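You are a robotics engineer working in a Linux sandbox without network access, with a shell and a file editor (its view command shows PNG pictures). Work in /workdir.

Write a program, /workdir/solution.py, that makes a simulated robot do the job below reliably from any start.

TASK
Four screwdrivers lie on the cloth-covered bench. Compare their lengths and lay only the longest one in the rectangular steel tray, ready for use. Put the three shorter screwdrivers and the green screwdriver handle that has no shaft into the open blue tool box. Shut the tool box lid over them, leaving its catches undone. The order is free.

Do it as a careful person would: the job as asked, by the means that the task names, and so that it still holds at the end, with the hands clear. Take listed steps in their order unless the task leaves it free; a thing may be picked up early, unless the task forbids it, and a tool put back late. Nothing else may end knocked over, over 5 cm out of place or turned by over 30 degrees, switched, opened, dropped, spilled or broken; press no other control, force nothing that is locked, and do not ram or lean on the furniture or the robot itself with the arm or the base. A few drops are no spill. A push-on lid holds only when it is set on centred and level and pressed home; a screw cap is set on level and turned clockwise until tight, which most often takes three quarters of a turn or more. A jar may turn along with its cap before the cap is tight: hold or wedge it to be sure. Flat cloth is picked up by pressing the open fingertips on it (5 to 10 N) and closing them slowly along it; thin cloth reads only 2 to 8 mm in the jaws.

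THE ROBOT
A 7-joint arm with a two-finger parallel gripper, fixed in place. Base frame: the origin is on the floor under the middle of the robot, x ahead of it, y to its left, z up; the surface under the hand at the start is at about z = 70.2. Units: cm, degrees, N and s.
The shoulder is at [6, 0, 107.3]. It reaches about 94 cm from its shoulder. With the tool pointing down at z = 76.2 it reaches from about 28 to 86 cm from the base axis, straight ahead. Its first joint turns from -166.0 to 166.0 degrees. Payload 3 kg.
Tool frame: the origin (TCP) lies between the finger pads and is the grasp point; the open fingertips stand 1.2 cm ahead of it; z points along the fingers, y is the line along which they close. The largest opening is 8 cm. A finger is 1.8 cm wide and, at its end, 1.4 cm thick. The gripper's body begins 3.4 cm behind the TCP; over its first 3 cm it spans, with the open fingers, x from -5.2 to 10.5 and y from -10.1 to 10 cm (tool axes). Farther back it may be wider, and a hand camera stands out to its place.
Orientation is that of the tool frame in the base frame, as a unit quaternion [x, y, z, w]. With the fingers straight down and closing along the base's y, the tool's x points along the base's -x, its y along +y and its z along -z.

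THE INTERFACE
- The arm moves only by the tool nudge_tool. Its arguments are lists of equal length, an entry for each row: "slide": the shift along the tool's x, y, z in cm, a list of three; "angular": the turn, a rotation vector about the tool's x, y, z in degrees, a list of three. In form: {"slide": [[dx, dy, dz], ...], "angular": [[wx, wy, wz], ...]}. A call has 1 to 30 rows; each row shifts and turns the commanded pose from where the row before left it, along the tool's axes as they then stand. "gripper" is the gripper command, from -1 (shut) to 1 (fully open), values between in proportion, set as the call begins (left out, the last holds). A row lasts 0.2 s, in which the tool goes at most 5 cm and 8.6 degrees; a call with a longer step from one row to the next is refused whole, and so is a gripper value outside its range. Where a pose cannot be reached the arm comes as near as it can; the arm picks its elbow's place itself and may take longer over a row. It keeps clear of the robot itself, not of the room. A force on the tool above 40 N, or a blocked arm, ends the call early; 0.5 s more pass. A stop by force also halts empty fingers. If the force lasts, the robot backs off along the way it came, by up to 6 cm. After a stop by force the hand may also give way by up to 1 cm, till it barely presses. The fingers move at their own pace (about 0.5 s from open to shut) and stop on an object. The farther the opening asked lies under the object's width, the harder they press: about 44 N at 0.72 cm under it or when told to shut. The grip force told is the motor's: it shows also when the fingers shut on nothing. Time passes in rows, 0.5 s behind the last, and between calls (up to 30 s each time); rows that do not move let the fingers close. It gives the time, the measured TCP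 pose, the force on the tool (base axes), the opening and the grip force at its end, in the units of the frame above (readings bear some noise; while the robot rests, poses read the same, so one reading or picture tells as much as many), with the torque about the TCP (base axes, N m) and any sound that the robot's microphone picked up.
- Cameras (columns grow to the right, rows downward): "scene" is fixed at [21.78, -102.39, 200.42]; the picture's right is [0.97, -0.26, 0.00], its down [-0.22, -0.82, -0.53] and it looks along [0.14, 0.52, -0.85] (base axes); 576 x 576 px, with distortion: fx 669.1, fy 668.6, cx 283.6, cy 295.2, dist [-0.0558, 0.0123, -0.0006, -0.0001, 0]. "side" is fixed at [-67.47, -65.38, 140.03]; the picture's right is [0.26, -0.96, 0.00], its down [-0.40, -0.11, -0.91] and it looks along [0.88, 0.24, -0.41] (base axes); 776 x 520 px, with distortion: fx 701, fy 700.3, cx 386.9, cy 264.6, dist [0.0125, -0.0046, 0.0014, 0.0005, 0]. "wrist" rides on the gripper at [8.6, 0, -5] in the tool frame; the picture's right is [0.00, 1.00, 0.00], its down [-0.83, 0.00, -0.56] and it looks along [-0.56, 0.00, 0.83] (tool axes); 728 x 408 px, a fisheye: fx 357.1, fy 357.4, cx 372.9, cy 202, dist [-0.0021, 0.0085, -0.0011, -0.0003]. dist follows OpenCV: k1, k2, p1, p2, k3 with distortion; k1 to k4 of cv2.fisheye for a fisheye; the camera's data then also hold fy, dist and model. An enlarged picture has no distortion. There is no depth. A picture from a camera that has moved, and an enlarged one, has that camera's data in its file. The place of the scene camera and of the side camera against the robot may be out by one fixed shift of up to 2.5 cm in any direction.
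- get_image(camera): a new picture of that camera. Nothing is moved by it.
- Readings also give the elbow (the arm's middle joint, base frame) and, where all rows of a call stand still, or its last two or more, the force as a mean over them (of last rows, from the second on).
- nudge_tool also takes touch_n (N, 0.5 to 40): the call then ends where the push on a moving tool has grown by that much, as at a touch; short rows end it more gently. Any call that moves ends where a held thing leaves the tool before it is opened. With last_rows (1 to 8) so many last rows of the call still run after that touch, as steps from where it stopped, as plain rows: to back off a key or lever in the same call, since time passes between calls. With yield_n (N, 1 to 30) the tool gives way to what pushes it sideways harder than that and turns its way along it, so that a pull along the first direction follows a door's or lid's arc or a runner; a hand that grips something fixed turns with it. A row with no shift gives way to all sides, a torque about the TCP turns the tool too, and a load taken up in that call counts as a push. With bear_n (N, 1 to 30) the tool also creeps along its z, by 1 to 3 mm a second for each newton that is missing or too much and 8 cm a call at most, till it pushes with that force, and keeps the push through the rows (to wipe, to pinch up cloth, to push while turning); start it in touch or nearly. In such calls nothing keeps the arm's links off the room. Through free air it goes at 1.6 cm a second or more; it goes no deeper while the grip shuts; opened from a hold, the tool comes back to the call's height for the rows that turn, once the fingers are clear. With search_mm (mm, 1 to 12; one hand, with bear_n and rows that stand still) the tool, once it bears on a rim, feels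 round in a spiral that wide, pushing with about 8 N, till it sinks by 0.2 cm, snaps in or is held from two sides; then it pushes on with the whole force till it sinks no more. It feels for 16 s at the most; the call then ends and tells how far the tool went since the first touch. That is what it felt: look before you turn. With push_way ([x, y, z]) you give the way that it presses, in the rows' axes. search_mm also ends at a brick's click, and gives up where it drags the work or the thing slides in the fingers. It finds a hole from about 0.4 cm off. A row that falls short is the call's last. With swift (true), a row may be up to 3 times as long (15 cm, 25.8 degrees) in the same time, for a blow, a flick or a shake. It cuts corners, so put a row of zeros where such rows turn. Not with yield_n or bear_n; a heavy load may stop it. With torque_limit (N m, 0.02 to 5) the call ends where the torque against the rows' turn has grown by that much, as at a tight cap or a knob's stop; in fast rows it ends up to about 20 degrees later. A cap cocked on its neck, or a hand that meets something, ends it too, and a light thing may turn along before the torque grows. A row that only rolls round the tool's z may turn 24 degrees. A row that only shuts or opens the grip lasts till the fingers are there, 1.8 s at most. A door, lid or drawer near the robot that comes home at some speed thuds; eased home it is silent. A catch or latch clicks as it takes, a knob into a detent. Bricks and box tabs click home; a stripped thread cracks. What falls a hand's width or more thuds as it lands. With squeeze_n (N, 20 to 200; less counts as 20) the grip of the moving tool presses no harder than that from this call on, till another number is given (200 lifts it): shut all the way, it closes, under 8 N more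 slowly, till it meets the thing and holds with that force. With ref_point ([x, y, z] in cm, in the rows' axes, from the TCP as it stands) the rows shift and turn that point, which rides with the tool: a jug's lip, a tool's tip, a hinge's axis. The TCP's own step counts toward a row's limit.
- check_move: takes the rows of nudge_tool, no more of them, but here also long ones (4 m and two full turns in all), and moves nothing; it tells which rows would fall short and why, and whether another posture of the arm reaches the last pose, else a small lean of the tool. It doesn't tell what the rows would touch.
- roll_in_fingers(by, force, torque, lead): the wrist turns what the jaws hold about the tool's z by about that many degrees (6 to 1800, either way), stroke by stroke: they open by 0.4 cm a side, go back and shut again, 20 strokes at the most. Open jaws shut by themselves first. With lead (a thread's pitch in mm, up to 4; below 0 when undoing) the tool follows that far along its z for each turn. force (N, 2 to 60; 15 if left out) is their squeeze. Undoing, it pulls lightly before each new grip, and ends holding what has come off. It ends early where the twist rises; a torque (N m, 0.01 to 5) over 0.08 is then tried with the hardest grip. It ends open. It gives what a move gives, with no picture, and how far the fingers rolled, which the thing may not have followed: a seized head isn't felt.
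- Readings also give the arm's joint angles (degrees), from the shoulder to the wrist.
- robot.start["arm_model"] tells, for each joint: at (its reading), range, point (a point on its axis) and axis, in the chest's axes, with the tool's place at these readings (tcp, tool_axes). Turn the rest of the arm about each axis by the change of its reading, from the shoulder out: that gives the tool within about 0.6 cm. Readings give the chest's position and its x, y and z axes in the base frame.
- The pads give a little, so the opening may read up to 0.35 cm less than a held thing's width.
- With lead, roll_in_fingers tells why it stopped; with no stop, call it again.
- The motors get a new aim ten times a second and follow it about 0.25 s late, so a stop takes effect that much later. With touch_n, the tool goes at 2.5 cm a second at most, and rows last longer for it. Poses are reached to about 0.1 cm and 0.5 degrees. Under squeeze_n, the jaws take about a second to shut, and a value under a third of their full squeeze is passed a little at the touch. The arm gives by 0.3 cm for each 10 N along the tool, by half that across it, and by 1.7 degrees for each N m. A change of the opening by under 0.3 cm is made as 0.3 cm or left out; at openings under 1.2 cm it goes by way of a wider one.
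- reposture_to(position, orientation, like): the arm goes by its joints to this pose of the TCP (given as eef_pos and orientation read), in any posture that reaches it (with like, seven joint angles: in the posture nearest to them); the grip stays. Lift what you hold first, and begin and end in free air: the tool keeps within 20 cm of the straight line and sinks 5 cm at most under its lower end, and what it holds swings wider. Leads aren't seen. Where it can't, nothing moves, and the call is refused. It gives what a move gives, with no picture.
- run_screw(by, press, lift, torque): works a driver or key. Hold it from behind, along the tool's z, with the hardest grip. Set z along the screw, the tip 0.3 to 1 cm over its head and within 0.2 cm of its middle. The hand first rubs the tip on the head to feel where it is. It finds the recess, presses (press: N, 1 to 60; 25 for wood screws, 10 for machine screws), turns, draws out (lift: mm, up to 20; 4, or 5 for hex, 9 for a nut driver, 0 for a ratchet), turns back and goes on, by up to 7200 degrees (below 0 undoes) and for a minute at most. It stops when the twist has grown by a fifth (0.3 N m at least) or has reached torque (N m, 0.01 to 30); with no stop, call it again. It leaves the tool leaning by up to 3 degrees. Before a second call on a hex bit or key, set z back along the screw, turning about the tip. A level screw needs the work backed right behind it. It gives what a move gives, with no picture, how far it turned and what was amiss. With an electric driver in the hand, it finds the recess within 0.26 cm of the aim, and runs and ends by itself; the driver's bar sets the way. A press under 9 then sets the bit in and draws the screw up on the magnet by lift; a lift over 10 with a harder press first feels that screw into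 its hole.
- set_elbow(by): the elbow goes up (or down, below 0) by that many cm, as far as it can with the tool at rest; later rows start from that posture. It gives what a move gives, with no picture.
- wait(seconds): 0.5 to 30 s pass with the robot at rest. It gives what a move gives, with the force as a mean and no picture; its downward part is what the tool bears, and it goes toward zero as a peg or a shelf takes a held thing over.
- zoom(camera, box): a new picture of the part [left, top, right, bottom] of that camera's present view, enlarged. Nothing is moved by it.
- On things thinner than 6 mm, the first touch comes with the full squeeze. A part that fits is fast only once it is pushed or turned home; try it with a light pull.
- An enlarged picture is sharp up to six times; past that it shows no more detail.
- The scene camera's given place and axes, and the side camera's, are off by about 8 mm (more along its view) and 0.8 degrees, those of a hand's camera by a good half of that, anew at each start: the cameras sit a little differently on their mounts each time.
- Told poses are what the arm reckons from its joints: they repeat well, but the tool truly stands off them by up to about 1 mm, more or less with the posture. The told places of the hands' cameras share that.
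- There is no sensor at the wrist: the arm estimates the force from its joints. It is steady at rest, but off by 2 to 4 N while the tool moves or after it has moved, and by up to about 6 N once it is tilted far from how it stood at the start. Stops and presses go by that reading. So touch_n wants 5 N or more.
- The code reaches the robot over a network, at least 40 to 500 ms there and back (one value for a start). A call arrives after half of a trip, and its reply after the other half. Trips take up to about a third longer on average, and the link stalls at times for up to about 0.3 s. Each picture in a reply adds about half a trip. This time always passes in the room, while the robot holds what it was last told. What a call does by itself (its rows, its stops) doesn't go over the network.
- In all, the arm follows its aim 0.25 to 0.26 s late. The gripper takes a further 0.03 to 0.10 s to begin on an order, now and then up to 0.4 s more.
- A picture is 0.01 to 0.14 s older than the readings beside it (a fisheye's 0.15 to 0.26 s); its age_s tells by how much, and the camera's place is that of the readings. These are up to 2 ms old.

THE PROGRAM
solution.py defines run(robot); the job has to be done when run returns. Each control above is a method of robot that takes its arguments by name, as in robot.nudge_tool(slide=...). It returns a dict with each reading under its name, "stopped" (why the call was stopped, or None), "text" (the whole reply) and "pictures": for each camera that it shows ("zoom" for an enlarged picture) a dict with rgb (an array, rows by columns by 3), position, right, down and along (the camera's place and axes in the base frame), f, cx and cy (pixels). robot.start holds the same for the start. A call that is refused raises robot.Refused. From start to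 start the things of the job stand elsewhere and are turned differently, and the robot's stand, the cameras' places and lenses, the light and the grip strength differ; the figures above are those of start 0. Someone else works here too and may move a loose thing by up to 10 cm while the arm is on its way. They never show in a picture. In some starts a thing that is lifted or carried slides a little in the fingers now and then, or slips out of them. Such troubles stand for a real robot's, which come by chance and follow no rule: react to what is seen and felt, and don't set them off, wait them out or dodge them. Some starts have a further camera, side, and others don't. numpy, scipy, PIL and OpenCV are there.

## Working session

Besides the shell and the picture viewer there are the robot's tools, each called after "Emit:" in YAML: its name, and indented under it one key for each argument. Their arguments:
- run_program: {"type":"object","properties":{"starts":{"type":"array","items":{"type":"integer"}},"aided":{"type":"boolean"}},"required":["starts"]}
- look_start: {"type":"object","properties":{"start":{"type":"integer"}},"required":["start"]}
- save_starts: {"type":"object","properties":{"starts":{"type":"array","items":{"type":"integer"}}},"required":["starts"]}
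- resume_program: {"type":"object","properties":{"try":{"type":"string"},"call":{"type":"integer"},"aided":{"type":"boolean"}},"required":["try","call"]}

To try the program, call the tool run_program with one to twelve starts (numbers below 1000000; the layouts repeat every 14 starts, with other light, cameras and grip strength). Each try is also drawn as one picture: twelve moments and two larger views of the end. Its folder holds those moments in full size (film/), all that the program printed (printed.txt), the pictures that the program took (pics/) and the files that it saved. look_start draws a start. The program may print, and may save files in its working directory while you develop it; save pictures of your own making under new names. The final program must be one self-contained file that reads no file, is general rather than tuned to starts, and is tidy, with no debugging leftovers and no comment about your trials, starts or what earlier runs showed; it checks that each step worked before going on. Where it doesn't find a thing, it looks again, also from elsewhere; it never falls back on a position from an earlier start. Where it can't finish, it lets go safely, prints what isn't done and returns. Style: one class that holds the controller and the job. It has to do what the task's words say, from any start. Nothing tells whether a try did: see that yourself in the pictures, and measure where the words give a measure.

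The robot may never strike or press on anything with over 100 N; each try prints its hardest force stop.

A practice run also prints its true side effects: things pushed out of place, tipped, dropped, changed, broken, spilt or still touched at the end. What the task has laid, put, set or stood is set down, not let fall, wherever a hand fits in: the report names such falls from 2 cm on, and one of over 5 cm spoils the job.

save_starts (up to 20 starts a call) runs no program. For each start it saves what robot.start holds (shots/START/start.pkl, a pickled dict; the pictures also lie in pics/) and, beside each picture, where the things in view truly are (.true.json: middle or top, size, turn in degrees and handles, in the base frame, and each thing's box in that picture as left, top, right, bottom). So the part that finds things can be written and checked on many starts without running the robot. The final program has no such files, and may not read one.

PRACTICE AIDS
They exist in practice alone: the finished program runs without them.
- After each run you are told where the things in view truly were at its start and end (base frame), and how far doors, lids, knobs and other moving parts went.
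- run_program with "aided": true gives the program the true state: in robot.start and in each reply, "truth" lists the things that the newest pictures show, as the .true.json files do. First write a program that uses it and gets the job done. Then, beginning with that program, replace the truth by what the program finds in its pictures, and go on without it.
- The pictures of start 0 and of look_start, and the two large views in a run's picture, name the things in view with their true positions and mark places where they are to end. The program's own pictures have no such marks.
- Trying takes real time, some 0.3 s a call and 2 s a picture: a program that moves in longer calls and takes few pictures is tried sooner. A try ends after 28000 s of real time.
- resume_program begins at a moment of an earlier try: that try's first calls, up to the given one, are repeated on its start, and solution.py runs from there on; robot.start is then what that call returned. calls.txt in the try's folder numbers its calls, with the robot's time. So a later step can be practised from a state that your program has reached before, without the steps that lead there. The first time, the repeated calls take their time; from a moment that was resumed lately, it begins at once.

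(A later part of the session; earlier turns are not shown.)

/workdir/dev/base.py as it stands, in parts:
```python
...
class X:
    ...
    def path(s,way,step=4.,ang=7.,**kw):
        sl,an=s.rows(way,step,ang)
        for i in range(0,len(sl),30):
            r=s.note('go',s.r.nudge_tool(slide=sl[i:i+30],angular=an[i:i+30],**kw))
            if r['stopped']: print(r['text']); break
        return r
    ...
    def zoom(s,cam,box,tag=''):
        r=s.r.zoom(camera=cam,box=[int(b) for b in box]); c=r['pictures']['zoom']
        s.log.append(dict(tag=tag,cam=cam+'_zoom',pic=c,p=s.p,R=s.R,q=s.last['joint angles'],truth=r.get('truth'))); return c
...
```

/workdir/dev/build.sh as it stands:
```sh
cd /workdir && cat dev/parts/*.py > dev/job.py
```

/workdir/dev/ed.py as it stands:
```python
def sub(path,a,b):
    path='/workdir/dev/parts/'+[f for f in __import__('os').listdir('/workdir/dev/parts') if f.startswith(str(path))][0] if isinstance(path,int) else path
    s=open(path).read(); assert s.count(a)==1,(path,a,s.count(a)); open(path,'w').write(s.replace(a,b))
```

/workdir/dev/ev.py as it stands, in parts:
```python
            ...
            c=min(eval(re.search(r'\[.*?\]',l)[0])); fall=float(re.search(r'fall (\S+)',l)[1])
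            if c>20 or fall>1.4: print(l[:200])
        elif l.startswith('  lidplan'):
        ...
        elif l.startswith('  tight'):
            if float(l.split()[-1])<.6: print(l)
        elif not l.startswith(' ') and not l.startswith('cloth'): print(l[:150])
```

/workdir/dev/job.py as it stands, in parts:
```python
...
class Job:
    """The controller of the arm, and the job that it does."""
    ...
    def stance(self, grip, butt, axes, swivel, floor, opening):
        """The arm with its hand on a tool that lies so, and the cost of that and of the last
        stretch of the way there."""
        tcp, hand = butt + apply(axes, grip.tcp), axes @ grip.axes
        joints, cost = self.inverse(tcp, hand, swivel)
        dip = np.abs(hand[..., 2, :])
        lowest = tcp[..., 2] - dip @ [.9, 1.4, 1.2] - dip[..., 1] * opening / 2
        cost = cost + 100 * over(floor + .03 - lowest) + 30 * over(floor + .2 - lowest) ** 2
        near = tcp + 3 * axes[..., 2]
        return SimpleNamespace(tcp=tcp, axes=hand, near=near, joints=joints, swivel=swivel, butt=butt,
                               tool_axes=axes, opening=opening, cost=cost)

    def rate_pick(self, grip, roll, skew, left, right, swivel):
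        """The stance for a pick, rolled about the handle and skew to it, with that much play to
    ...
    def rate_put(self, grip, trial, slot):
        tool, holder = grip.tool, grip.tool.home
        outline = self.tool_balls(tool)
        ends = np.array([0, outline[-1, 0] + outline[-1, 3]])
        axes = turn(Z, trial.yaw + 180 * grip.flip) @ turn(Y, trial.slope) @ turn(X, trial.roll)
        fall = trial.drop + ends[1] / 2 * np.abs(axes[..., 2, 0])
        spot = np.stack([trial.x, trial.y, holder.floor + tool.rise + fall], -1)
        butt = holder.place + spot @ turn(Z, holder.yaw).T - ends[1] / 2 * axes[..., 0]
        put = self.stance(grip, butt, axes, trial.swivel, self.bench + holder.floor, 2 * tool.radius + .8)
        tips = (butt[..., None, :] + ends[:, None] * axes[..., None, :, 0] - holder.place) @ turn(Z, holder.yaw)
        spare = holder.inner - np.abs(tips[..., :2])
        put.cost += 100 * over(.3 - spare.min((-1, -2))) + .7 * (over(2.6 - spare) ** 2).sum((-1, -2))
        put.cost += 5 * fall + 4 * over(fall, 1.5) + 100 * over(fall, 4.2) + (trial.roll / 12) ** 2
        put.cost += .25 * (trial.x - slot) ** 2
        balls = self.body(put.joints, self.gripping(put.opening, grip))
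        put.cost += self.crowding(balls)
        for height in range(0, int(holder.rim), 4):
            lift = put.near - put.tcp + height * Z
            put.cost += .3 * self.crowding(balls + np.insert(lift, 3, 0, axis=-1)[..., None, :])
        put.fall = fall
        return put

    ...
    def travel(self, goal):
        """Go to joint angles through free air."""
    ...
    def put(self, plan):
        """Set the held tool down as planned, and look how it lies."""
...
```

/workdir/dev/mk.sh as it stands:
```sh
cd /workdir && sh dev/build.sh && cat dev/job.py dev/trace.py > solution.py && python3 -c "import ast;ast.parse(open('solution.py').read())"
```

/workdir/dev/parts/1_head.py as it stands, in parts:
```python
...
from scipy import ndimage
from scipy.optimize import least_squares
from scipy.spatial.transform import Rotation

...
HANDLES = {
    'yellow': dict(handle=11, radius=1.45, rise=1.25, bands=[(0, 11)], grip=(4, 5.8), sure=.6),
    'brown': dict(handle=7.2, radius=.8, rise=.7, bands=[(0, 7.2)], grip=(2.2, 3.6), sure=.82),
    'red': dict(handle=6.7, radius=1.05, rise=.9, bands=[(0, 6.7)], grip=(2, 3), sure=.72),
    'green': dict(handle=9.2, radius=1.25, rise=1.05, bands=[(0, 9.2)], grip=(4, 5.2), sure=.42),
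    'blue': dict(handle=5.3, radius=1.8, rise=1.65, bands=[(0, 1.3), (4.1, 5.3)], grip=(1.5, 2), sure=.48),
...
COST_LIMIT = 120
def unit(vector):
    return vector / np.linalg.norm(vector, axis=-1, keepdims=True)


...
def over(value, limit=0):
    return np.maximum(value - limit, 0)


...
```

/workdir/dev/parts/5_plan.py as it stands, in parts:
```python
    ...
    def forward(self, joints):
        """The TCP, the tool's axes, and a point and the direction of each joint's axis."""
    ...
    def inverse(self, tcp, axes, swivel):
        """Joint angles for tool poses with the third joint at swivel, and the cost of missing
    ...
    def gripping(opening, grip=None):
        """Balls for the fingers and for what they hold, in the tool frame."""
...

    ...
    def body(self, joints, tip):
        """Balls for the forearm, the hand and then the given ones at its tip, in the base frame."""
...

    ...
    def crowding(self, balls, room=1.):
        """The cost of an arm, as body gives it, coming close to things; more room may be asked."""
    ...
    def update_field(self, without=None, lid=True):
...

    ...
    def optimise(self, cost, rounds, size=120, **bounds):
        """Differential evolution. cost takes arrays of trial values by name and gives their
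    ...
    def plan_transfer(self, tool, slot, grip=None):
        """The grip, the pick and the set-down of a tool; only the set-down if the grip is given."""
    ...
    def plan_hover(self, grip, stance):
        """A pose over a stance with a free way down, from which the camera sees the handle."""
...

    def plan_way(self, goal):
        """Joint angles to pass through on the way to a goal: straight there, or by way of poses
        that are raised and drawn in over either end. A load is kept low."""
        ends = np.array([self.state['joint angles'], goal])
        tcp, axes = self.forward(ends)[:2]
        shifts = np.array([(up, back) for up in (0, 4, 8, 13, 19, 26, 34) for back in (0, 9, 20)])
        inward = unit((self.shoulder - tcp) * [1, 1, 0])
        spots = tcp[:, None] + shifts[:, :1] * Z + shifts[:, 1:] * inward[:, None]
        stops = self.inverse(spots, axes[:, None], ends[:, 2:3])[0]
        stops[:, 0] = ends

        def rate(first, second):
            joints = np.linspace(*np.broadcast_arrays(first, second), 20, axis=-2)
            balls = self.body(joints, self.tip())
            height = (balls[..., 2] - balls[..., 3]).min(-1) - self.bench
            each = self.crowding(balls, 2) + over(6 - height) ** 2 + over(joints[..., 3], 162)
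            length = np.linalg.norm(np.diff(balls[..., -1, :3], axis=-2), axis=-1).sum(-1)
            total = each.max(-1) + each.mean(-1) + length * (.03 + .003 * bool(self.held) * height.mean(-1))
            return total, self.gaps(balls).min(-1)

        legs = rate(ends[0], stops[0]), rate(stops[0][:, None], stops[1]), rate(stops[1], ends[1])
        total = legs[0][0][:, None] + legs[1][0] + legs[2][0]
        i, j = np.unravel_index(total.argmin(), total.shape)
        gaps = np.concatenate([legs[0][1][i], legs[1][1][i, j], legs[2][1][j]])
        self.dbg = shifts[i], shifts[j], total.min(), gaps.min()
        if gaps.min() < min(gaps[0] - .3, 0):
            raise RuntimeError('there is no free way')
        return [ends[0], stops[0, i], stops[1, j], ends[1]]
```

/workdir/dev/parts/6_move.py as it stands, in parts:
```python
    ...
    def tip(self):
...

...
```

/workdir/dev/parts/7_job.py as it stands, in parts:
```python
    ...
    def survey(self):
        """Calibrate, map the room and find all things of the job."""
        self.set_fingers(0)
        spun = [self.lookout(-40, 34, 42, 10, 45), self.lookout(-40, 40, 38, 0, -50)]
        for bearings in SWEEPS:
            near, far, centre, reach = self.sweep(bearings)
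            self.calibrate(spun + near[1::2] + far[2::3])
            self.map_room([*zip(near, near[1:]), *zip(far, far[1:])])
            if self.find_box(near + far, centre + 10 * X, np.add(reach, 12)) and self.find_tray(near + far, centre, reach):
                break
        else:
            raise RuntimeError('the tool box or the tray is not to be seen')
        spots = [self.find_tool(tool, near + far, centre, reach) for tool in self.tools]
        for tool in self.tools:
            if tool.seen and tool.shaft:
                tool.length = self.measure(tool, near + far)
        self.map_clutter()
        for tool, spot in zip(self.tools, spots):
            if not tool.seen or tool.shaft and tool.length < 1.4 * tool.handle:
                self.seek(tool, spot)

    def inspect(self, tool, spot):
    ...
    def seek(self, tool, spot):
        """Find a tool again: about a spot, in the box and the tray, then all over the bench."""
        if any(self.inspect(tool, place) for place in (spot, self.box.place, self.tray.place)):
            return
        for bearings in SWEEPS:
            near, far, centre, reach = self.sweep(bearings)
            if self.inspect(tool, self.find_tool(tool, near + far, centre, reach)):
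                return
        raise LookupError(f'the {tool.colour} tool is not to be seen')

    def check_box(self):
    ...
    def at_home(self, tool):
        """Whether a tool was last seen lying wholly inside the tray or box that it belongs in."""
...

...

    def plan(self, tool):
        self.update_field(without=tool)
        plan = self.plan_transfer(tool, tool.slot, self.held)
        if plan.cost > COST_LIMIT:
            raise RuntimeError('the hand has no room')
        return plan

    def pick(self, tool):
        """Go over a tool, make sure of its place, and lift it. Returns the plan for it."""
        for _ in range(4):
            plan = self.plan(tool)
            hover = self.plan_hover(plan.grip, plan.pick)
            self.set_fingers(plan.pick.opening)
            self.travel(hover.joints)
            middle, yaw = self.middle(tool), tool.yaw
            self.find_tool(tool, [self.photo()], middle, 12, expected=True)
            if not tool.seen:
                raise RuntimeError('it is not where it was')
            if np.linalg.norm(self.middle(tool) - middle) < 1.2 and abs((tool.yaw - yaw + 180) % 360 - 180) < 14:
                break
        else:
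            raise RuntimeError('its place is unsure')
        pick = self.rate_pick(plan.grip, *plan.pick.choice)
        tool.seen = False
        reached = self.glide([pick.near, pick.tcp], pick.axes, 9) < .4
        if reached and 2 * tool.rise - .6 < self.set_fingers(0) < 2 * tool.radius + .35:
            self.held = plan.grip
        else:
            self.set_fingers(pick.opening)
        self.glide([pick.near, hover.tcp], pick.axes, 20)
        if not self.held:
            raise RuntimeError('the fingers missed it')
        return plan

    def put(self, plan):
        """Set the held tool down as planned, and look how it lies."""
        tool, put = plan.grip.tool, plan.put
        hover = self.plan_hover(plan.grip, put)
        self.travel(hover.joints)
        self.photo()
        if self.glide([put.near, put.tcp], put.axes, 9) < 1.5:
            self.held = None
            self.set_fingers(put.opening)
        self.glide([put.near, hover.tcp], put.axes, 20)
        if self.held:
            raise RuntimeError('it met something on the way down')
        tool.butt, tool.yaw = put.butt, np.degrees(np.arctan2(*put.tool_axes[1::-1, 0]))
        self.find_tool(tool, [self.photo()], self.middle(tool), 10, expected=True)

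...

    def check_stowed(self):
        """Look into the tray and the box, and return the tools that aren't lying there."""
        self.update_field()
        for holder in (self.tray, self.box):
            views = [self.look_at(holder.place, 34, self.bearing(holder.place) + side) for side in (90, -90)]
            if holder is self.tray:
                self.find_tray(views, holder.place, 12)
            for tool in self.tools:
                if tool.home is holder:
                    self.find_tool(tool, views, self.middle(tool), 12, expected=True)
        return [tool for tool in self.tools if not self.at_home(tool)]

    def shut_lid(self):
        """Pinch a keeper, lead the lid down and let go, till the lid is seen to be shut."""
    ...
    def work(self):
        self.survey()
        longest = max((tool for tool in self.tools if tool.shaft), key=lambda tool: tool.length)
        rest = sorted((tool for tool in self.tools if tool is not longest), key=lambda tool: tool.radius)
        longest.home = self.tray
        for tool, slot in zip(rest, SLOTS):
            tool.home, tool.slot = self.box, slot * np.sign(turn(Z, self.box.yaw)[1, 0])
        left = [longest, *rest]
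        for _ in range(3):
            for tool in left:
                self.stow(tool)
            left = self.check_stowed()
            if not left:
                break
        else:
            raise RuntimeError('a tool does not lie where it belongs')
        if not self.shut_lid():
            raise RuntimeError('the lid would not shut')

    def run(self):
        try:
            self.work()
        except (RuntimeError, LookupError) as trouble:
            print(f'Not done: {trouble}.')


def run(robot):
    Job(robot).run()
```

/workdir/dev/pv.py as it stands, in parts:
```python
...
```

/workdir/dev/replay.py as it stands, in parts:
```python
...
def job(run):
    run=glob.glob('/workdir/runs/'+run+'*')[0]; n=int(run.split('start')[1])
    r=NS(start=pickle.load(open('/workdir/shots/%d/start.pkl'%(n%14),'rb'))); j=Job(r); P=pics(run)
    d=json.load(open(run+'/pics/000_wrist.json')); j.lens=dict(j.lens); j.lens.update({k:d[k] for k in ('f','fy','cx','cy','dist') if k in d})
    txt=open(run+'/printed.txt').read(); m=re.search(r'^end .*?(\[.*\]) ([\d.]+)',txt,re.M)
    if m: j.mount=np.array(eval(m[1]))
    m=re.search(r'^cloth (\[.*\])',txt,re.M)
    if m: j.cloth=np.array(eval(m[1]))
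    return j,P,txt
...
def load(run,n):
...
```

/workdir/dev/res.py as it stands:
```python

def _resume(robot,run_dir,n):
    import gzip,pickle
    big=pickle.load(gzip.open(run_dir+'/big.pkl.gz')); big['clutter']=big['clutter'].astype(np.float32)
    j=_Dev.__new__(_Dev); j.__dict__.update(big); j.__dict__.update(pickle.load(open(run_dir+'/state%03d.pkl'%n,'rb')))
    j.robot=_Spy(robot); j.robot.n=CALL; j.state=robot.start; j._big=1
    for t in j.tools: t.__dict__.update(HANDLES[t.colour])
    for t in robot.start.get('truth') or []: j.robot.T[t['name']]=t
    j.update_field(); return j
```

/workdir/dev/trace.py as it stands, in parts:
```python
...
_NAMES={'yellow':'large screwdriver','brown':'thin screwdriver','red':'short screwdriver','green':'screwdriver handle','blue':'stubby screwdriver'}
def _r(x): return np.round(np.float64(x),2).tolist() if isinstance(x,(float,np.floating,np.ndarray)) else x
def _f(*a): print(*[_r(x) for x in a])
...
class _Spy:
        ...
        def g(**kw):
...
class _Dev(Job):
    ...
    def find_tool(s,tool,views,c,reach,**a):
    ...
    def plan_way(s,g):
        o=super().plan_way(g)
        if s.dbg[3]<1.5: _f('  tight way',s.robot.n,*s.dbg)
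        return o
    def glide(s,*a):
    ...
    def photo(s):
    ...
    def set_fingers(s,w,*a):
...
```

View /tmp/a.png

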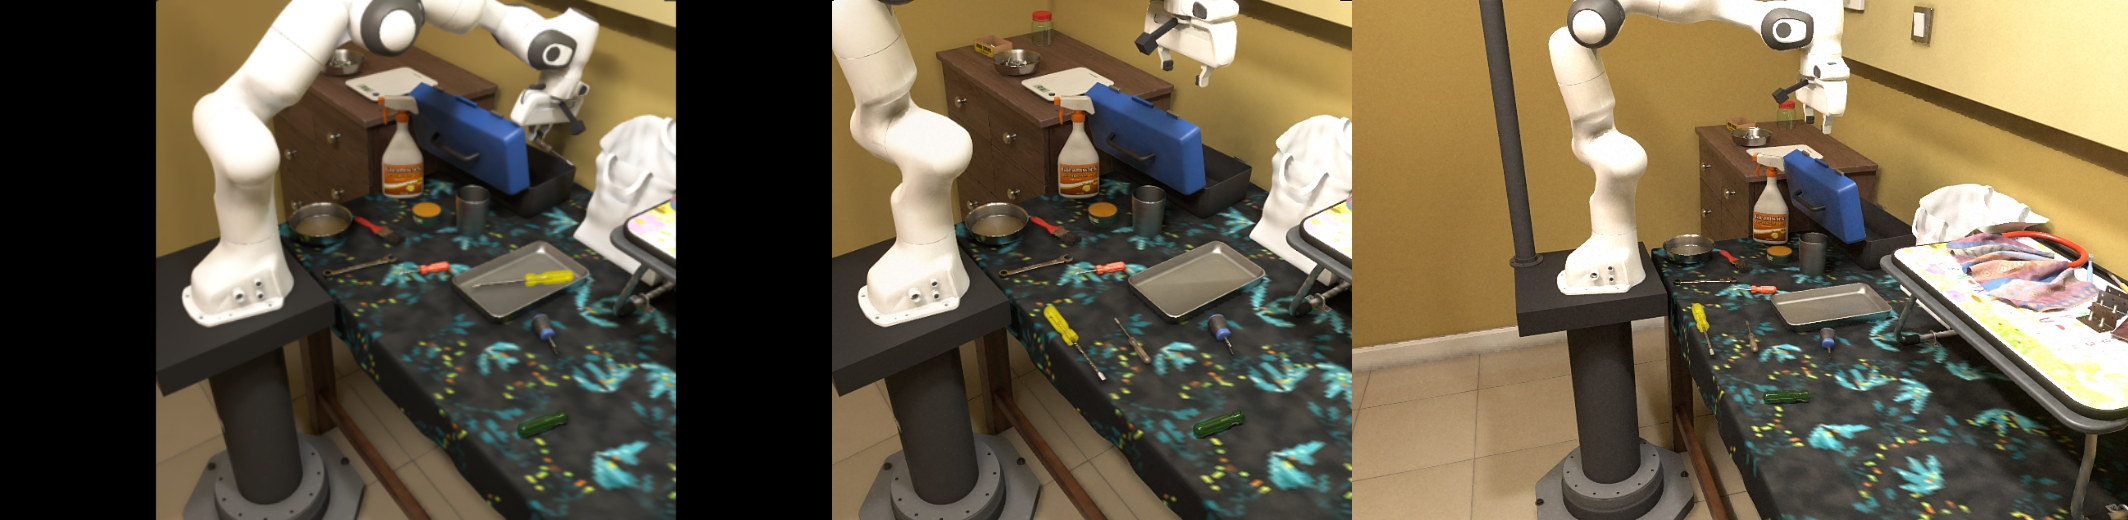

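```bash
cd /workdir; cat > /tmp/e3.py <<'E'
import sys; sys.path.insert(0,'/workdir/dev')
from ed import sub
s=open('/workdir/dev/parts/5_plan.py').read(); i=s.index('    def plan_way(self, goal):')
open('/workdir/dev/parts/5_plan.py','w').write(s[:i]+'''    def rate_leg(self, first, second, count=20):
        """The cost of going straight from some joint angles to others, and the gaps on the way.
        A load is kept low."""
        joints = np.linspace(*np.broadcast_arrays(first, second), count, axis=-2)
        balls = self.body(joints, self.tip())
        height = (balls[..., 2] - balls[..., 3]).min(-1) - self.bench
        each = self.crowding(balls, 2) + over(6 - height) ** 2 + over(joints[..., 3], 162)
        length = np.linalg.norm(np.diff(balls[..., -1, :3], axis=-2), axis=-1).sum(-1)
        total = each.max(-1) + each.mean(-1) + length * (.03 + .003 * bool(self.held) * height.mean(-1))
        return total, self.gaps(balls).min(-1)

    def eased(self, way):
        """A way with more stops, which are pushed away from things."""
        way = ndimage.zoom(way, (7 / len(way), 1), order=1, mode='nearest')

        def cost(inner):
            trials = np.repeat(way[None], len(inner) + 1, axis=0)
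            trials[:, 1:-1] = (inner + .2 * np.eye(len(trials), len(inner), -1)).reshape(len(trials), -1, 7)
            total = self.rate_leg(trials[:, :-1], trials[:, 1:], 10)[0].sum(-1)
            total += .0005 * (np.diff(trials, axis=1) ** 2).sum((1, 2))
            return total[0], (total[1:] - total[0]) / .2

        limits = np.tile([self.low + 5, self.high - 5], len(way) - 2).T
        best = minimize(cost, way[1:-1].ravel(), jac=True, bounds=limits, options=dict(maxfun=80))
        way[1:-1] = best.x.reshape(-1, 7)
        return way

    def plan_way(self, goal):
        """Joint angles to pass through on the way to a goal: straight there, or by way of poses
        that are raised and drawn in over either end."""
        ends = np.array([self.state['joint angles'], goal])
        tcp, axes = self.forward(ends)[:2]
        shifts = np.array([(up, back) for up in (0, 4, 8, 13, 19, 26, 34) for back in (0, 9, 20)])
        inward = unit((self.shoulder - tcp) * [1, 1, 0])
        spots = tcp[:, None] + shifts[:, :1] * Z + shifts[:, 1:] * inward[:, None]
        stops = self.inverse(spots, axes[:, None], ends[:, 2:3])[0]
        stops[:, 0] = ends
        total = (self.rate_leg(ends[0], stops[0])[0][:, None] + self.rate_leg(stops[1], ends[1])[0]
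                 + self.rate_leg(stops[0][:, None], stops[1])[0])
        i, j = np.unravel_index(total.argmin(), total.shape)
        way = np.array([ends[0], stops[0, i], stops[1, j], ends[1]])
        gaps = self.rate_leg(way[:-1], way[1:], 40)[1].ravel()
        self.dbg = [shifts[i], shifts[j], total.min(), gaps.min()]
        if gaps.min() < min(gaps[0] - .2, gaps[-1] - .2, 2):
            way = self.eased(way)
            gaps = self.rate_leg(way[:-1], way[1:], 40)[1].ravel()
            self.dbg += [gaps.min(), gaps[0], gaps[-1]]
        if gaps.min() < min(gaps[0] - .3, 0):
            raise RuntimeError('there is no free way')
        return way

''')
sub(1,"import least_squares\n","import least_squares, minimize\n")
E
python3 /tmp/e3.py; head -3 dev/parts/6_move.py; cat > /tmp/a.py <<'E'
import sys; sys.path.insert(0,'/workdir/dev')
from replay import *
np.set_printoptions(precision=1,suppress=True,linewidth=200)
j=load('017_start65',92); j.update_field(without=j.held.tool)
for slot in (6.6,2.2,-2.2,-6.6):
    p=j.plan_transfer(j.held.tool,slot,j.held); h=j.plan_hover(p.grip,p.put); print(slot,j.dbg,p.put.joints,p.put.tcp,'fall %.1f'%p.put.fall,h.tcp,round(h.cost,1))
    b=j.body(p.put.joints,j.gripping(p.put.opening,p.grip)); g=j.gaps(b); o=np.argsort(g)[:4]; print('   ',o,g[o])
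    t=time.time()
    try: w=j.plan_way(h.joints)
    except RuntimeError as e: print(e)
    print('   ',np.hstack(j.dbg),round(time.time()-t,1))
print(w); print(j.forward(w)[0])
E
python3 /tmp/a.py
```

```text
    # ---- Moving ----

    @property
6.6 [28.8, 38.9] [  11.7   74.    -2.    41.6   12.5   86.1 -139.5] [75.6 17.1 76.7] fall 2.8 [76.4 11.1 85. ] 1.7
    [32 29 26 28] [0.8 0.9 1.1 1.5]
there is no free way
    [19.   0.   0.   0.  66.7 -0.8 -0.3 11.7  3.2] 4.8
2.2 [27.1, 37.2] [  10.    74.2   -3.6   41.6   12.4   85.8 -137.3] [76.3 13.7 76.4] fall 2.7 [77.   7.8 85.5] 1.5
    [29 32 26  9] [0.8 0.8 1.1 1.9]
there is no free way
    [ 19.    9.    0.    0.  184.3  -1.   -0.4  11.7   3.3] 3.8
-2.2 [26.0, 36.3] [   8.2   74.8   -6.2   41.    14.    85.4 -136.4] [77.2  9.8 76.2] fall 2.5 [77.6  4.  85.8] 1.4
    [29 32 26 14] [0.8 0.8 1.1 1.6]
there is no free way
    [ 19.    9.    0.    0.  177.5  -1.   -0.5  11.7   3.1] 2.1
-6.6 [25.6, 36.2] [   6.1   74.9   -7.9   41.    14.1   85.6 -139.1] [77.5  5.8 76.1] fall 2.4 [77.8 -0.5 87.7] 1.9
    [29 32 26 14] [0.8 0.8 1.1 1.6]
there is no free way
    [ 13.    9.    0.    0.  291.2  -2.5  -0.8  11.7   3.1] 5.0Traceback (most recent call last):
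  File "/tmp/a.py", line 12, in <module>
    print(w); print(j.forward(w)[0])
          ^
NameError: name 'w' is not defined
```

```bash
cd /workdir; cat > /tmp/e3.py <<'E'
import sys; sys.path.insert(0,'/workdir/dev')
from ed import sub
s=open('/workdir/dev/parts/5_plan.py').read(); i=s.index('    def rate_leg(')
open('/workdir/dev/parts/5_plan.py','w').write(s[:i]+'''    def rate_leg(self, first, second):
        """The cost of going straight from some joint angles to others, and the gaps on the way.
        A load is kept low."""
        joints = np.linspace(*np.broadcast_arrays(first, second), 32, axis=-2)
        balls = self.body(joints, self.tip())
        height = (balls[..., 2] - balls[..., 3]).min(-1) - self.bench
        each = self.crowding(balls, 2) + over(6 - height) ** 2 + over(joints[..., 3], 162)
        length = np.linalg.norm(np.diff(balls[..., -1, :3], axis=-2), axis=-1).sum(-1)
        total = each.max(-1) + each.mean(-1) + length * (.03 + .003 * bool(self.held) * height.mean(-1))
        return total, self.gaps(balls).min(-1)

    def plan_stop(self, end, beyond):
        """The best joint angles to pass through between a crowded end of a way and a stop beyond."""
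        def cost(trial):
            joints = np.stack(list(vars(trial).values()), -1)
            return self.rate_leg(end, joints)[0] + self.rate_leg(joints, beyond)[0], dict(joints=joints)

        spans = np.clip(end + np.outer([-1, 1], [35, 60, 25, 60, 35, 60, 70]), self.low + 5, self.high - 5)
        return self.optimise(cost, 30, 30, **dict(zip('abcdefg', spans.T))).joints

    def plan_way(self, goal):
        """Joint angles to pass through on the way to a goal: straight there, or by way of poses
        that are raised and drawn in over either end. Where that is tight, any stops may serve."""
        ends = np.array([self.state['joint angles'], goal])
        tcp, axes = self.forward(ends)[:2]
        shifts = np.array([(up, back) for up in (0, 4, 8, 13, 19, 26, 34) for back in (0, 9, 20)])
        inward = unit((self.shoulder - tcp) * [1, 1, 0])
        spots = tcp[:, None] + shifts[:, :1] * Z + shifts[:, 1:] * inward[:, None]
        stops = self.inverse(spots, axes[:, None], ends[:, 2:3])[0]
        stops[:, 0] = ends
        total = (self.rate_leg(ends[0], stops[0])[0][:, None] + self.rate_leg(stops[1], ends[1])[0]
                 + self.rate_leg(stops[0][:, None], stops[1])[0])
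        i, j = np.unravel_index(total.argmin(), total.shape)
        way = np.array([ends[0], stops[0, i], stops[1, j], ends[1]])
        costs, gaps = self.rate_leg(way[:-1], way[1:])
        self.dbg = [shifts[i], shifts[j], total.min(), gaps.min()]
        for _ in range(3):
            if gaps.min() > min(gaps[0, 0] - .3, gaps[-1, -1] - .3, 1.6):
                break
            other = way.copy()
            if gaps.argmin() < gaps.size / 2:
                other[1] = self.plan_stop(way[0], way[2])
            else:
                other[2] = self.plan_stop(way[3], way[1])
            other_costs, other_gaps = self.rate_leg(other[:-1], other[1:])
            if other_costs.sum() < costs.sum():
                way, costs, gaps = other, other_costs, other_gaps
            self.dbg += [costs.sum(), gaps.min()]
        if gaps.min() < min(gaps[0, 0] - .3, 0):
            raise RuntimeError('there is no free way')
        return way

''')
sub(1,"import least_squares, minimize\n","import least_squares\n")
E
python3 /tmp/e3.py; python3 /tmp/a.py
```

```text
6.6 [28.8, 38.9] [  11.7   74.    -2.    41.6   12.5   86.1 -139.5] [75.6 17.1 76.7] fall 2.8 [76.4 11.1 85. ] 1.7
    [32 29 26 28] [0.8 0.9 1.1 1.5]
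    [ 19.    0.    0.    0.  121.   -0.4  12.1   2.9] 2.5
2.2 [27.1, 37.2] [  10.2   74.2   -4.1   41.6   12.9   85.7 -137.2] [76.4 13.7 76.4] fall 2.7 [77.   7.9 85.4] 1.4
    [29 32 26  9] [0.8 0.8 1.1 1.9]
    [ 13.    9.    0.    0.  198.6  -1.   12.6   3. ] 3.1
-2.2 [26.0, 36.4] [   7.9   75.    -5.3   40.5   13.2   85.7 -135.9] [77.2  9.9 76.2] fall 2.5 [77.5  4.1 86. ] 1.5
    [29 32 26 14] [0.8 0.8 1.1 1.6]
    [ 19.    9.    0.    0.  191.2  -0.9  19.2   2.2] 2.7
-6.6 [25.6, 36.2] [   6.3   74.9   -8.2   41.1   14.3   85.6 -139.3] [77.5  5.8 76.1] fall 2.4 [77.8 -0.8 87.8] 1.9
    [29 32 26 14] [0.8 0.8 1.1 1.6]
    [ 19.    9.    0.    0.  324.7  -1.8  53.6   0.3  20.8   2.3] 5.4
[[ -47.3   11.1   -8.   147.     4.8   22.9   40.5]
 [ -48.1  -30.8   -8.   155.8   -4.6   55.6   47.7]
 [  35.8   51.2  -22.2   69.7  -22.9   58.2 -105.2]
 [   1.6   64.    -8.2   43.6   11.5   94.2 -142.9]]
[[ 31.  -37.   83.4]
 [ 25.9 -29.5 102.4]
 [ 81.5  19.4  93.5]
 [ 77.8  -0.8  87.8]]
```

```bash
cd /workdir; cat > /tmp/a.py <<'E'
import sys; sys.path.insert(0,'/workdir/dev')
from replay import *
np.set_printoptions(precision=1,suppress=True,linewidth=200)
j=load('017_start65',81); W=float(sys.argv[1])
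rp=j.rate_put
def rate(*a):
    p=rp(*a); p.cost+=W*over(p.fall,1.6); return p
j.rate_put=rate
for t in sorted(j.tools[1:],key=lambda t:t.radius):
    j.update_field(without=t); p=j.plan_transfer(t,t.slot); R=p.put.axes
    b=j.body(p.put.joints,j.gripping(p.put.opening,p.grip)); g=j.gaps(b); o=np.argsort(g)[:4]
    print(W,t.colour,j.dbg,p.put.joints,p.put.tcp,'fall %.1f slope %.0f'%(p.put.fall,np.degrees(np.arcsin(p.put.tool_axes[2,0]))),'z',R[:,2].round(2).tolist(),o,g[o])
    t.butt=p.put.butt.copy(); t.yaw=np.degrees(np.arctan2(*p.put.tool_axes[1::-1,0])); t.butt[2]=70.6+t.rise
E
export OMP_NUM_THREADS=1 OPENBLAS_NUM_THREADS=1; python3 /tmp/a.py 0 > /tmp/o1 & sleep 1; python3 /tmp/a.py 25 > /tmp/o2; wait; cat /tmp/o1 /tmp/o2
```

```text
0.0 brown [29.3, 34.7, 35.2, 30.2] [  12.4   70.6   -3.    48.1   13.5   82.4 -145.3] [75.3 17.  76.7] fall 2.8 slope -24 z [-0.38, 0.11, -0.92] [32 29 26 28] [0.7 0.8 1.1 1.2]
0.0 red [26.7, 37.1, 35.3, 25.1] [ 11.7  76.7 -11.8  38.6  22.1  85.1  30.2] [77.6 12.6 75.9] fall 2.4 slope -25 z [-0.34, 0.14, -0.93] [32  9 28  6] [1.4 1.6 1.7 1.8]
0.0 green [37.0, 37.0, 33.5, 31.5] [ 6.1 76.6 -7.  39.5 15.6 83.  28. ] [78.3  7.1 75. ] fall 2.5 slope -28 z [-0.32, 0.13, -0.94] [ 6  9 32 39] [1.1 1.1 1.2 1.7]
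0.0 blue [20.2, 29.8, 24.7, 18.1] [  6.1  75.8 -12.4  40.1  18.8  85.6  24.6] [78.   3.7 76. ] fall 2.3 slope -28 z [-0.34, 0.11, -0.93] [32 39 28 51] [1.1 1.6 1.6 1.6]
25.0 brown [39.7, 65.3, 54.2, 35.4] [  8.   76.9   0.1  39.    3.   83.2 -38.9] [77.5 11.2 74.6] fall 1.6 slope -13 z [-0.33, 0.01, -0.94] [ 9  6 32 29] [0.7 0.8 1.1 1.1]
25.0 red [34.0, 44.2, 38.1, 29.6] [ 11.3  76.4 -10.3  40.9  19.1  80.1  29.6] [78.5 11.8 74.7] fall 1.6 slope -17 z [-0.29, 0.12, -0.95] [ 9  6 48 49] [0.8 0.9 1.  1.1]
25.0 green [43.1, 42.9, 39.7, 34.2] [ 6.4 75.5 -7.6 43.1 16.2 79.3 30.1] [78.5  6.7 74.1] fall 1.6 slope -17 z [-0.3, 0.13, -0.95] [ 9  6 39 32] [0.5 0.6 1.1 1.1]
25.0 blue [21.8, 37.4, 25.9, 20.1] [  5.6  76.5 -11.2  39.4  16.3  85.6  27. ] [77.9  3.3 75.4] fall 1.6 slope -19 z [-0.35, 0.09, -0.93] [32 39 51 40] [0.9 1.  1.1 1.2]
```

```bash
cd /workdir; cat > /tmp/e4.py <<'E'
import sys; sys.path.insert(0,'/workdir/dev')
from ed import sub
sub(5,"4 * over(fall, 1.5)","12 * over(fall, 1.7)")
sub(2,"        self.held = None\n","        self.held = None\n        self.blocked = []\n")
sub(5,"""        near = tcp + 3 * axes[..., 2]
""","""        for failed in self.blocked:
            apart = np.linalg.norm(tcp - failed.tcp, axis=-1) / 6 + np.linalg.norm(hand - failed.axes, axis=(-1, -2))
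            cost = cost + 40 * over(1 - apart)
        near = tcp + 3 * axes[..., 2]
""")
s=open('/workdir/dev/parts/7_job.py').read(); i=s.index('    def plan(self, tool):'); k=s.index('    def check_stowed(self):')
s=s[:i]+'''    def plan(self, tool):
        self.update_field(without=tool)
        plan = self.plan_transfer(tool, tool.slot, self.held)
        if plan.cost > COST_LIMIT:
            raise RuntimeError('the hand has no room')
        return plan

    def pick(self, tool):
        """Go over a tool, make sure of its place, and lift it. Returns the plan for it."""
        for _ in range(4):
            plan = self.plan(tool)
            hover = self.plan_hover(plan.grip, plan.pick)
            self.set_fingers(plan.pick.opening)
            self.travel(hover.joints)
            middle, yaw = self.middle(tool), tool.yaw
            self.find_tool(tool, [self.photo()], middle, 12, expected=True)
            if not tool.seen:
                raise RuntimeError('it is not where it was')
            if np.linalg.norm(self.middle(tool) - middle) < 1.2 and abs((tool.yaw - yaw + 180) % 360 - 180) < 14:
                break
        else:
            raise RuntimeError('its place is unsure')
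        pick = tool.source = self.rate_pick(plan.grip, *plan.pick.choice)
        tool.seen = tool.laid = False
        reached = self.glide([pick.near, pick.tcp], pick.axes, 9) < .4
        if reached and 2 * tool.rise - .6 < self.set_fingers(0) < 2 * tool.radius + .35:
            self.held = plan.grip
        else:
            self.blocked.append(pick)
            self.set_fingers(pick.opening)
        self.glide([pick.near, hover.tcp], pick.axes, 20)
        if not self.held:
            raise RuntimeError('the fingers missed it')
        return plan

    def put(self, stance, slack=1.5):
        """Set the held tool down if the hand gets that close to the stance, and look how it lies."""
        tool = self.held.tool
        hover = self.plan_hover(self.held, stance)
        self.travel(hover.joints)
        self.photo()
        if self.glide([stance.near, stance.tcp], stance.axes, 9) < slack:
            self.held, tool.laid = None, True
            self.set_fingers(stance.opening)
        self.glide([stance.near, hover.tcp], stance.axes, 20)
        if self.held:
            self.blocked.append(stance)
            raise RuntimeError('it met something on the way down')
        tool.butt, tool.yaw = stance.butt, np.degrees(np.arctan2(*stance.tool_axes[1::-1, 0]))
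        self.find_tool(tool, [self.photo()], self.middle(tool), 10, expected=True)

    def deliver(self, plan):
        """Set the held tool down where it belongs, or failing that where it was taken from."""
        tool = plan.grip.tool
        for attempt in range(5):
            try:
                if attempt > 2:
                    return self.put(tool.source, 4)
                return self.put((self.plan(tool) if attempt else plan).put)
            except RuntimeError as trouble:
                if not self.held:
                    raise
                print(f'The {tool.colour} tool: {trouble}.')
        self.glide([np.append(self.tcp[:2], self.bench)], self.axes, 9)
        self.held = None
        self.set_fingers(2 * tool.radius + 1)
        self.glide([self.tcp + 8 * Z], self.axes, 20)

    def stow(self, tool):
        """Bring a tool to where it belongs, starting over after any mishap."""
        self.blocked = []
        for _ in range(6):
            try:
                if not tool.seen and not self.seek(tool, self.middle(tool)):
                    return
                if tool.laid and self.at_home(tool):
                    return
                self.deliver(self.pick(tool))
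            except RuntimeError as trouble:
                print(f'The {tool.colour} tool: {trouble}.')

'''+s[k:]
open('/workdir/dev/parts/7_job.py','w').write(s)
sub(7,"""            if not tool.seen or tool.shaft and tool.length < 1.4 * tool.handle:
                self.seek(tool, spot)
""","""            if (not tool.seen or tool.shaft and tool.length < 1.4 * tool.handle) and not self.seek(tool, spot):
                raise RuntimeError(f'the {tool.colour} tool is not to be seen')
""")
sub(7,"""self.tray.place)):
            return
""","""self.tray.place)):
            return True
""")
sub(7,"""centre, reach)):
                return
        raise LookupError(f'the {tool.colour} tool is not to be seen')
""","""centre, reach)):
                return True
        return False
""")
s=open('/workdir/dev/parts/7_job.py').read(); i=s.index('        left = [longest, *rest]')
open('/workdir/dev/parts/7_job.py','w').write(s[:i]+'''        left = [longest, *rest]
        for _ in range(3):
            for tool in left:
                self.stow(tool)
            left = self.check_stowed()
            if not left:
                break
        for tool in left:
            print(f'Not done: the {tool.colour} tool was not seen lying in the {tool.home.name}.')
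        if not self.shut_lid():
            print('Not done: the lid is not shut.')

    def run(self):
        try:
            self.work()
        except RuntimeError as trouble:
            print(f'Not done: the tools are not all stowed and the lid is not shut, as {trouble}.')


def run(robot):
    Job(robot).run()
''')
sub('/workdir/dev/trace.py',"if s.dbg[3]<1.5:","if s.dbg[-1]<1.5 or len(s.dbg)>4:")
sub('/workdir/dev/res.py',"    for t in j.tools: t.__dict__.update(HANDLES[t.colour])\n","    for t in j.tools: t.__dict__.update(HANDLES[t.colour]); t.__dict__.setdefault('laid',True)\n    j.__dict__.setdefault('blocked',[])\n")
E
python3 /tmp/e4.py; grep -h "  T " runs/01[057]*/printed.txt | grep -v -E "screwdriver|tool ?box" | head; grep -n -E "slipped|  T |plan|shut|inhand" runs/015_start60/printed.txt | sed -n 5,14p | cut -c1-150; ls runs/015_start60/*.pkl; sed -n 92,101p runs/015_start60/calls.txt
```

```text
18:  plan 77 brown [18.3, 24.8, 14.7, 6.9] pick [0.1, -0.1, 0.8, 0.8, 1.8] [161.0, 8.0, -0.0] 7.42 put [74.7, 7.0, 72.5] [-168.0, 10.0, -1.0] fall 0.1
20:  shut 86 1.4 37.5 [-0.4, -0.5, 0.1]
22:The brown tool: it slipped out of the fingers.
23:      T 91 thin screwdriver [78.9, 10.3, 72.1] -> [79.0, 11.1, 71.3] 32.0 120
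25:  plan 99 red [12.7, 7.0, 9.5, 2.6] pick [-0.0, -0.0, 0.8, 0.8, -2.3] [-179.0, 11.0, 0.0] 6.65 put [74.8, 3.5, 72.4] [179.0, 11.0, 0.0] fall 0.06 g
27:  shut 108 1.93 37.1 [-0.8, -0.4, 0.2]
28:  inhand  114 [-0.3, 0.0, -0.2] 6 1.93
30:  plan 120 green [7.4, 4.4, 5.5, 4.3] pick [0.0, 0.2, 0.8, 0.8, -11.1] [-117.0, 17.0, -0.0] 3.97 put [77.7, -1.6, 72.6] [-145.0, 19.0, 3.0] fall 0.
32:  shut 132 2.38 37.1 [1.6, -2.2, 2.1]
33:  inhand  141 [-0.1, 0.0, -0.2] 4 2.34
runs/015_start60/state056.pkl
runs/015_start60/state077.pkl
runs/015_start60/state099.pkl
runs/015_start60/state120.pkl
runs/015_start60/state147.pkl
runs/015_start60/state190.pkl
92 174.3 s wait
93 174.4 s get_image
94 176.8 s reposture_to
95 177.9 s wait
96 178.0 s get_image
97 179.9 s reposture_to
98 181.0 s wait
99 181.1 s get_image
100 192.1 s nudge_tool
101 193.2 s wait
```

```bash
cd /workdir; sh dev/mk.sh; cat dev/res.py >> solution.py; cat >> solution.py <<'E'
CALL=99
def run(robot):
    j=_resume(robot,'/workdir/runs/015_start60',99); t=j.tools[1]; t.laid=False; j.stow(t)
E
echo ok
```

```text
ok
```

Emit:
resume_program:
  try: "015_start60"
  call: 99
  aided: true

```text
start 60: the program ran to its end; ended at 198 s after 5 calls; force stops 0; side effects: black screwdriver was dropped, not set down; thin screwdriver was let fall 22 cm into its place; picture: runs/018_start60/film.png
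truly, at the start (base frame, cm): large screwdriver middle [21.4, -36.2, 71.5], turned 86.0 degrees; tool tray top [56.0, -30.0, 70.6], turned -88.0 degrees; thin screwdriver middle [38.7, -37.1, 70.9], turned -20.0 degrees; toolbox top [79.0, 1.5, 70.6], turned -90.0 degrees; short screwdriver middle [38.8, -19.1, 71.1], turned 0.0 degrees; stubby screwdriver middle [37.0, -61.5, 71.8], turned -30.0 degrees; screwdriver handle middle [38.6, -71.7, 71.3], turned -118.0 degrees; tool box lid middle [92.7, 1.5, 88.8], turned to 92.6 degrees (shut 0.0, open 105.0)
truly, at the end (base frame, cm): large screwdriver middle [55.7, -30.3, 71.9], turned -112.0 degrees; tool tray top [56.0, -30.0, 70.6], turned -88.0 degrees; thin screwdriver middle [73.4, 11.1, 71.3], turned 106.0 degrees; toolbox top [79.0, 1.5, 70.6], turned -90.0 degrees; short screwdriver middle [38.8, -19.1, 71.1], turned 0.0 degrees; stubby screwdriver middle [37.0, -61.5, 71.8], turned -30.0 degrees; screwdriver handle middle [38.6, -71.7, 71.3], turned -118.0 degrees; tool box lid middle [92.7, 1.5, 88.8], turned to 92.6 degrees (shut 0.0, open 105.0); tool box left catch middle [67.5, 11.5, 76.7], turned to 80.0 degrees (shut 0.0, open 80.0); tool box middle [78.9, 1.5, 75.0], turned -90.0 degrees; steel plate middle [63.5, 0.0, 70.4], turned -87.0 degrees; tool box right catch middle [67.5, -8.5, 76.7], turned to 80.0 degrees (shut 0.0, open 80.0); spray bottle middle [55.0, 14.5, 83.7], turned -30.0 degrees; spray bottle trigger middle [51.8, 16.4, 92.7], turned to -0.0 degrees (shut 0.0, open 20.0); steel tumbler middle [59.0, -9.5, 75.2], turned -90.0 degrees; grease tin middle [53.0, 0.5, 71.6], turned -80.0 degrees
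truly, parts that move: tool box lid turns from 0 (shut) to 105 (open) degrees: 92.6 at the start, 92.6 to 92.6 on the way, 92.6 at the end; tool box right catch turns from 0 (shut) to 80 (open) degrees: 80 at the start, 80 to 80 on the way, 80 at the end; spray bottle trigger turns from 0 (shut) to 20 (open) degrees: -0 at the start, -0 to -0 on the way, -0 at the end; tool box left catch turns from 0 (shut) to 80 (open) degrees: 80 at the start, 80 to 80 on the way, 80 at the end
  plan 99 brown [35.8, 32.4, 32.3, 23.7] pick [4.0, -12.9, 0.7, 0.9, -4.3] [-160.0, 9.0, -4.0] 0.57 put [74.1, 6.9, 72.3] [-170.0, 10.0, -2.0] fall 0.08 gap 1.23 26
      T 100 thin screwdriver [75.0, 7.3, 93.7] -> [73.4, 11.1, 71.3] 106.0 0
   SOUND 100 heard: thud
  find 104 brown 1 0.53 [74.59, 7.66] 102.0 ([-0.2, -0.2, 0.0], -4)
  plan 104 brown [219.8, 231.6, 212.0, 207.9] pick [13.2, 4.2, 0.3, 0.6, -0.2] [-74.0, -1.0, -13.0] -1.14 put [74.3, 6.1, 74.2] [-165.0, 9.0, -13.0] fall 1.21 gap 1.54 47
The brown tool: the hand has no room.
  plan 104 brown [214.5, 236.6, 211.6, 204.0] pick [13.7, 2.9, 0.2, 0.4, -0.1] [-75.0, -0.0, -14.0] -1.14 put [74.1, 6.5, 73.0] [-175.0, 3.0, -10.0] fall 0.55 gap 1.34 26
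The brown tool: the hand has no room.
  plan 104 brown [214.8, 222.5, 211.3, 203.3] pick [14.5, 2.9, 0.2, 0.2, 9.3] [-75.0, -0.0, -15.0] -1.13 put [74.0, 6.9, 72.7] [-180.0, 2.0, -8.0] fall 0.37 gap 1.36 56
The brown tool: the hand has no room.
  plan 104 brown [213.6, 218.2, 212.1, 203.5] pick [14.1, 0.4, 0.2, 0.4, 4.0] [-78.0, 0.0, -14.0] -1.12 put [74.1, 6.5, 72.9] [-176.0, 3.0, -11.0] fall 0.43 gap 1.37 56
The brown tool: the hand has no room.
  plan 104 brown [216.1, 226.4, 211.4, 204.3] pick [14.5, 1.4, 0.2, 0.3, -6.4] [-77.0, -1.0, -15.0] -1.13 put [74.1, 7.1, 72.9] [-178.0, 3.0, -12.0] fall 0.4 gap 1.35 56
The brown tool: the hand has no room.
  plan 104 brown [217.3, 241.8, 211.5, 203.5] pick [14.4, 2.1, 0.2, 0.3, 6.2] [-76.0, -0.0, -14.0] -1.13 put [74.0, 7.2, 72.6] [-179.0, 2.0, -13.0] fall 0.24 gap 1.37 47
The brown tool: the hand has no room.
```

```bash
cd /workdir; cat > /tmp/e5.py <<'E'
import sys; sys.path.insert(0,'/workdir/dev')
from ed import sub
sub('/workdir/dev/trace.py',"def _r(x):","import builtins as _b\ndef print(*a):\n    with open('log.txt','a') as f: _b.print(*a,file=f)\n    if not str(a[0]).startswith((' ','cloth')): _b.print(*a)\ndef _r(x):")
sub('/workdir/dev/ev.py',"open(run+'/printed.txt')","open((glob.glob(run+'/log.txt')+[run+'/printed.txt'])[0])")
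sub('/workdir/dev/replay.py',"open(run+'/printed.txt')","open((glob.glob(run+'/log.txt')+[run+'/printed.txt'])[0])")
sub('/workdir/dev/ev.py',"if c>20 or fall>1.4","if c>25 or fall>1.6")
sub('/workdir/dev/ev.py',"if float(l.split()[-1])<.6","if float(l.split()[-1])<1")
E
python3 /tmp/e5.py; sh dev/mk.sh
```

```text
(no output)
```

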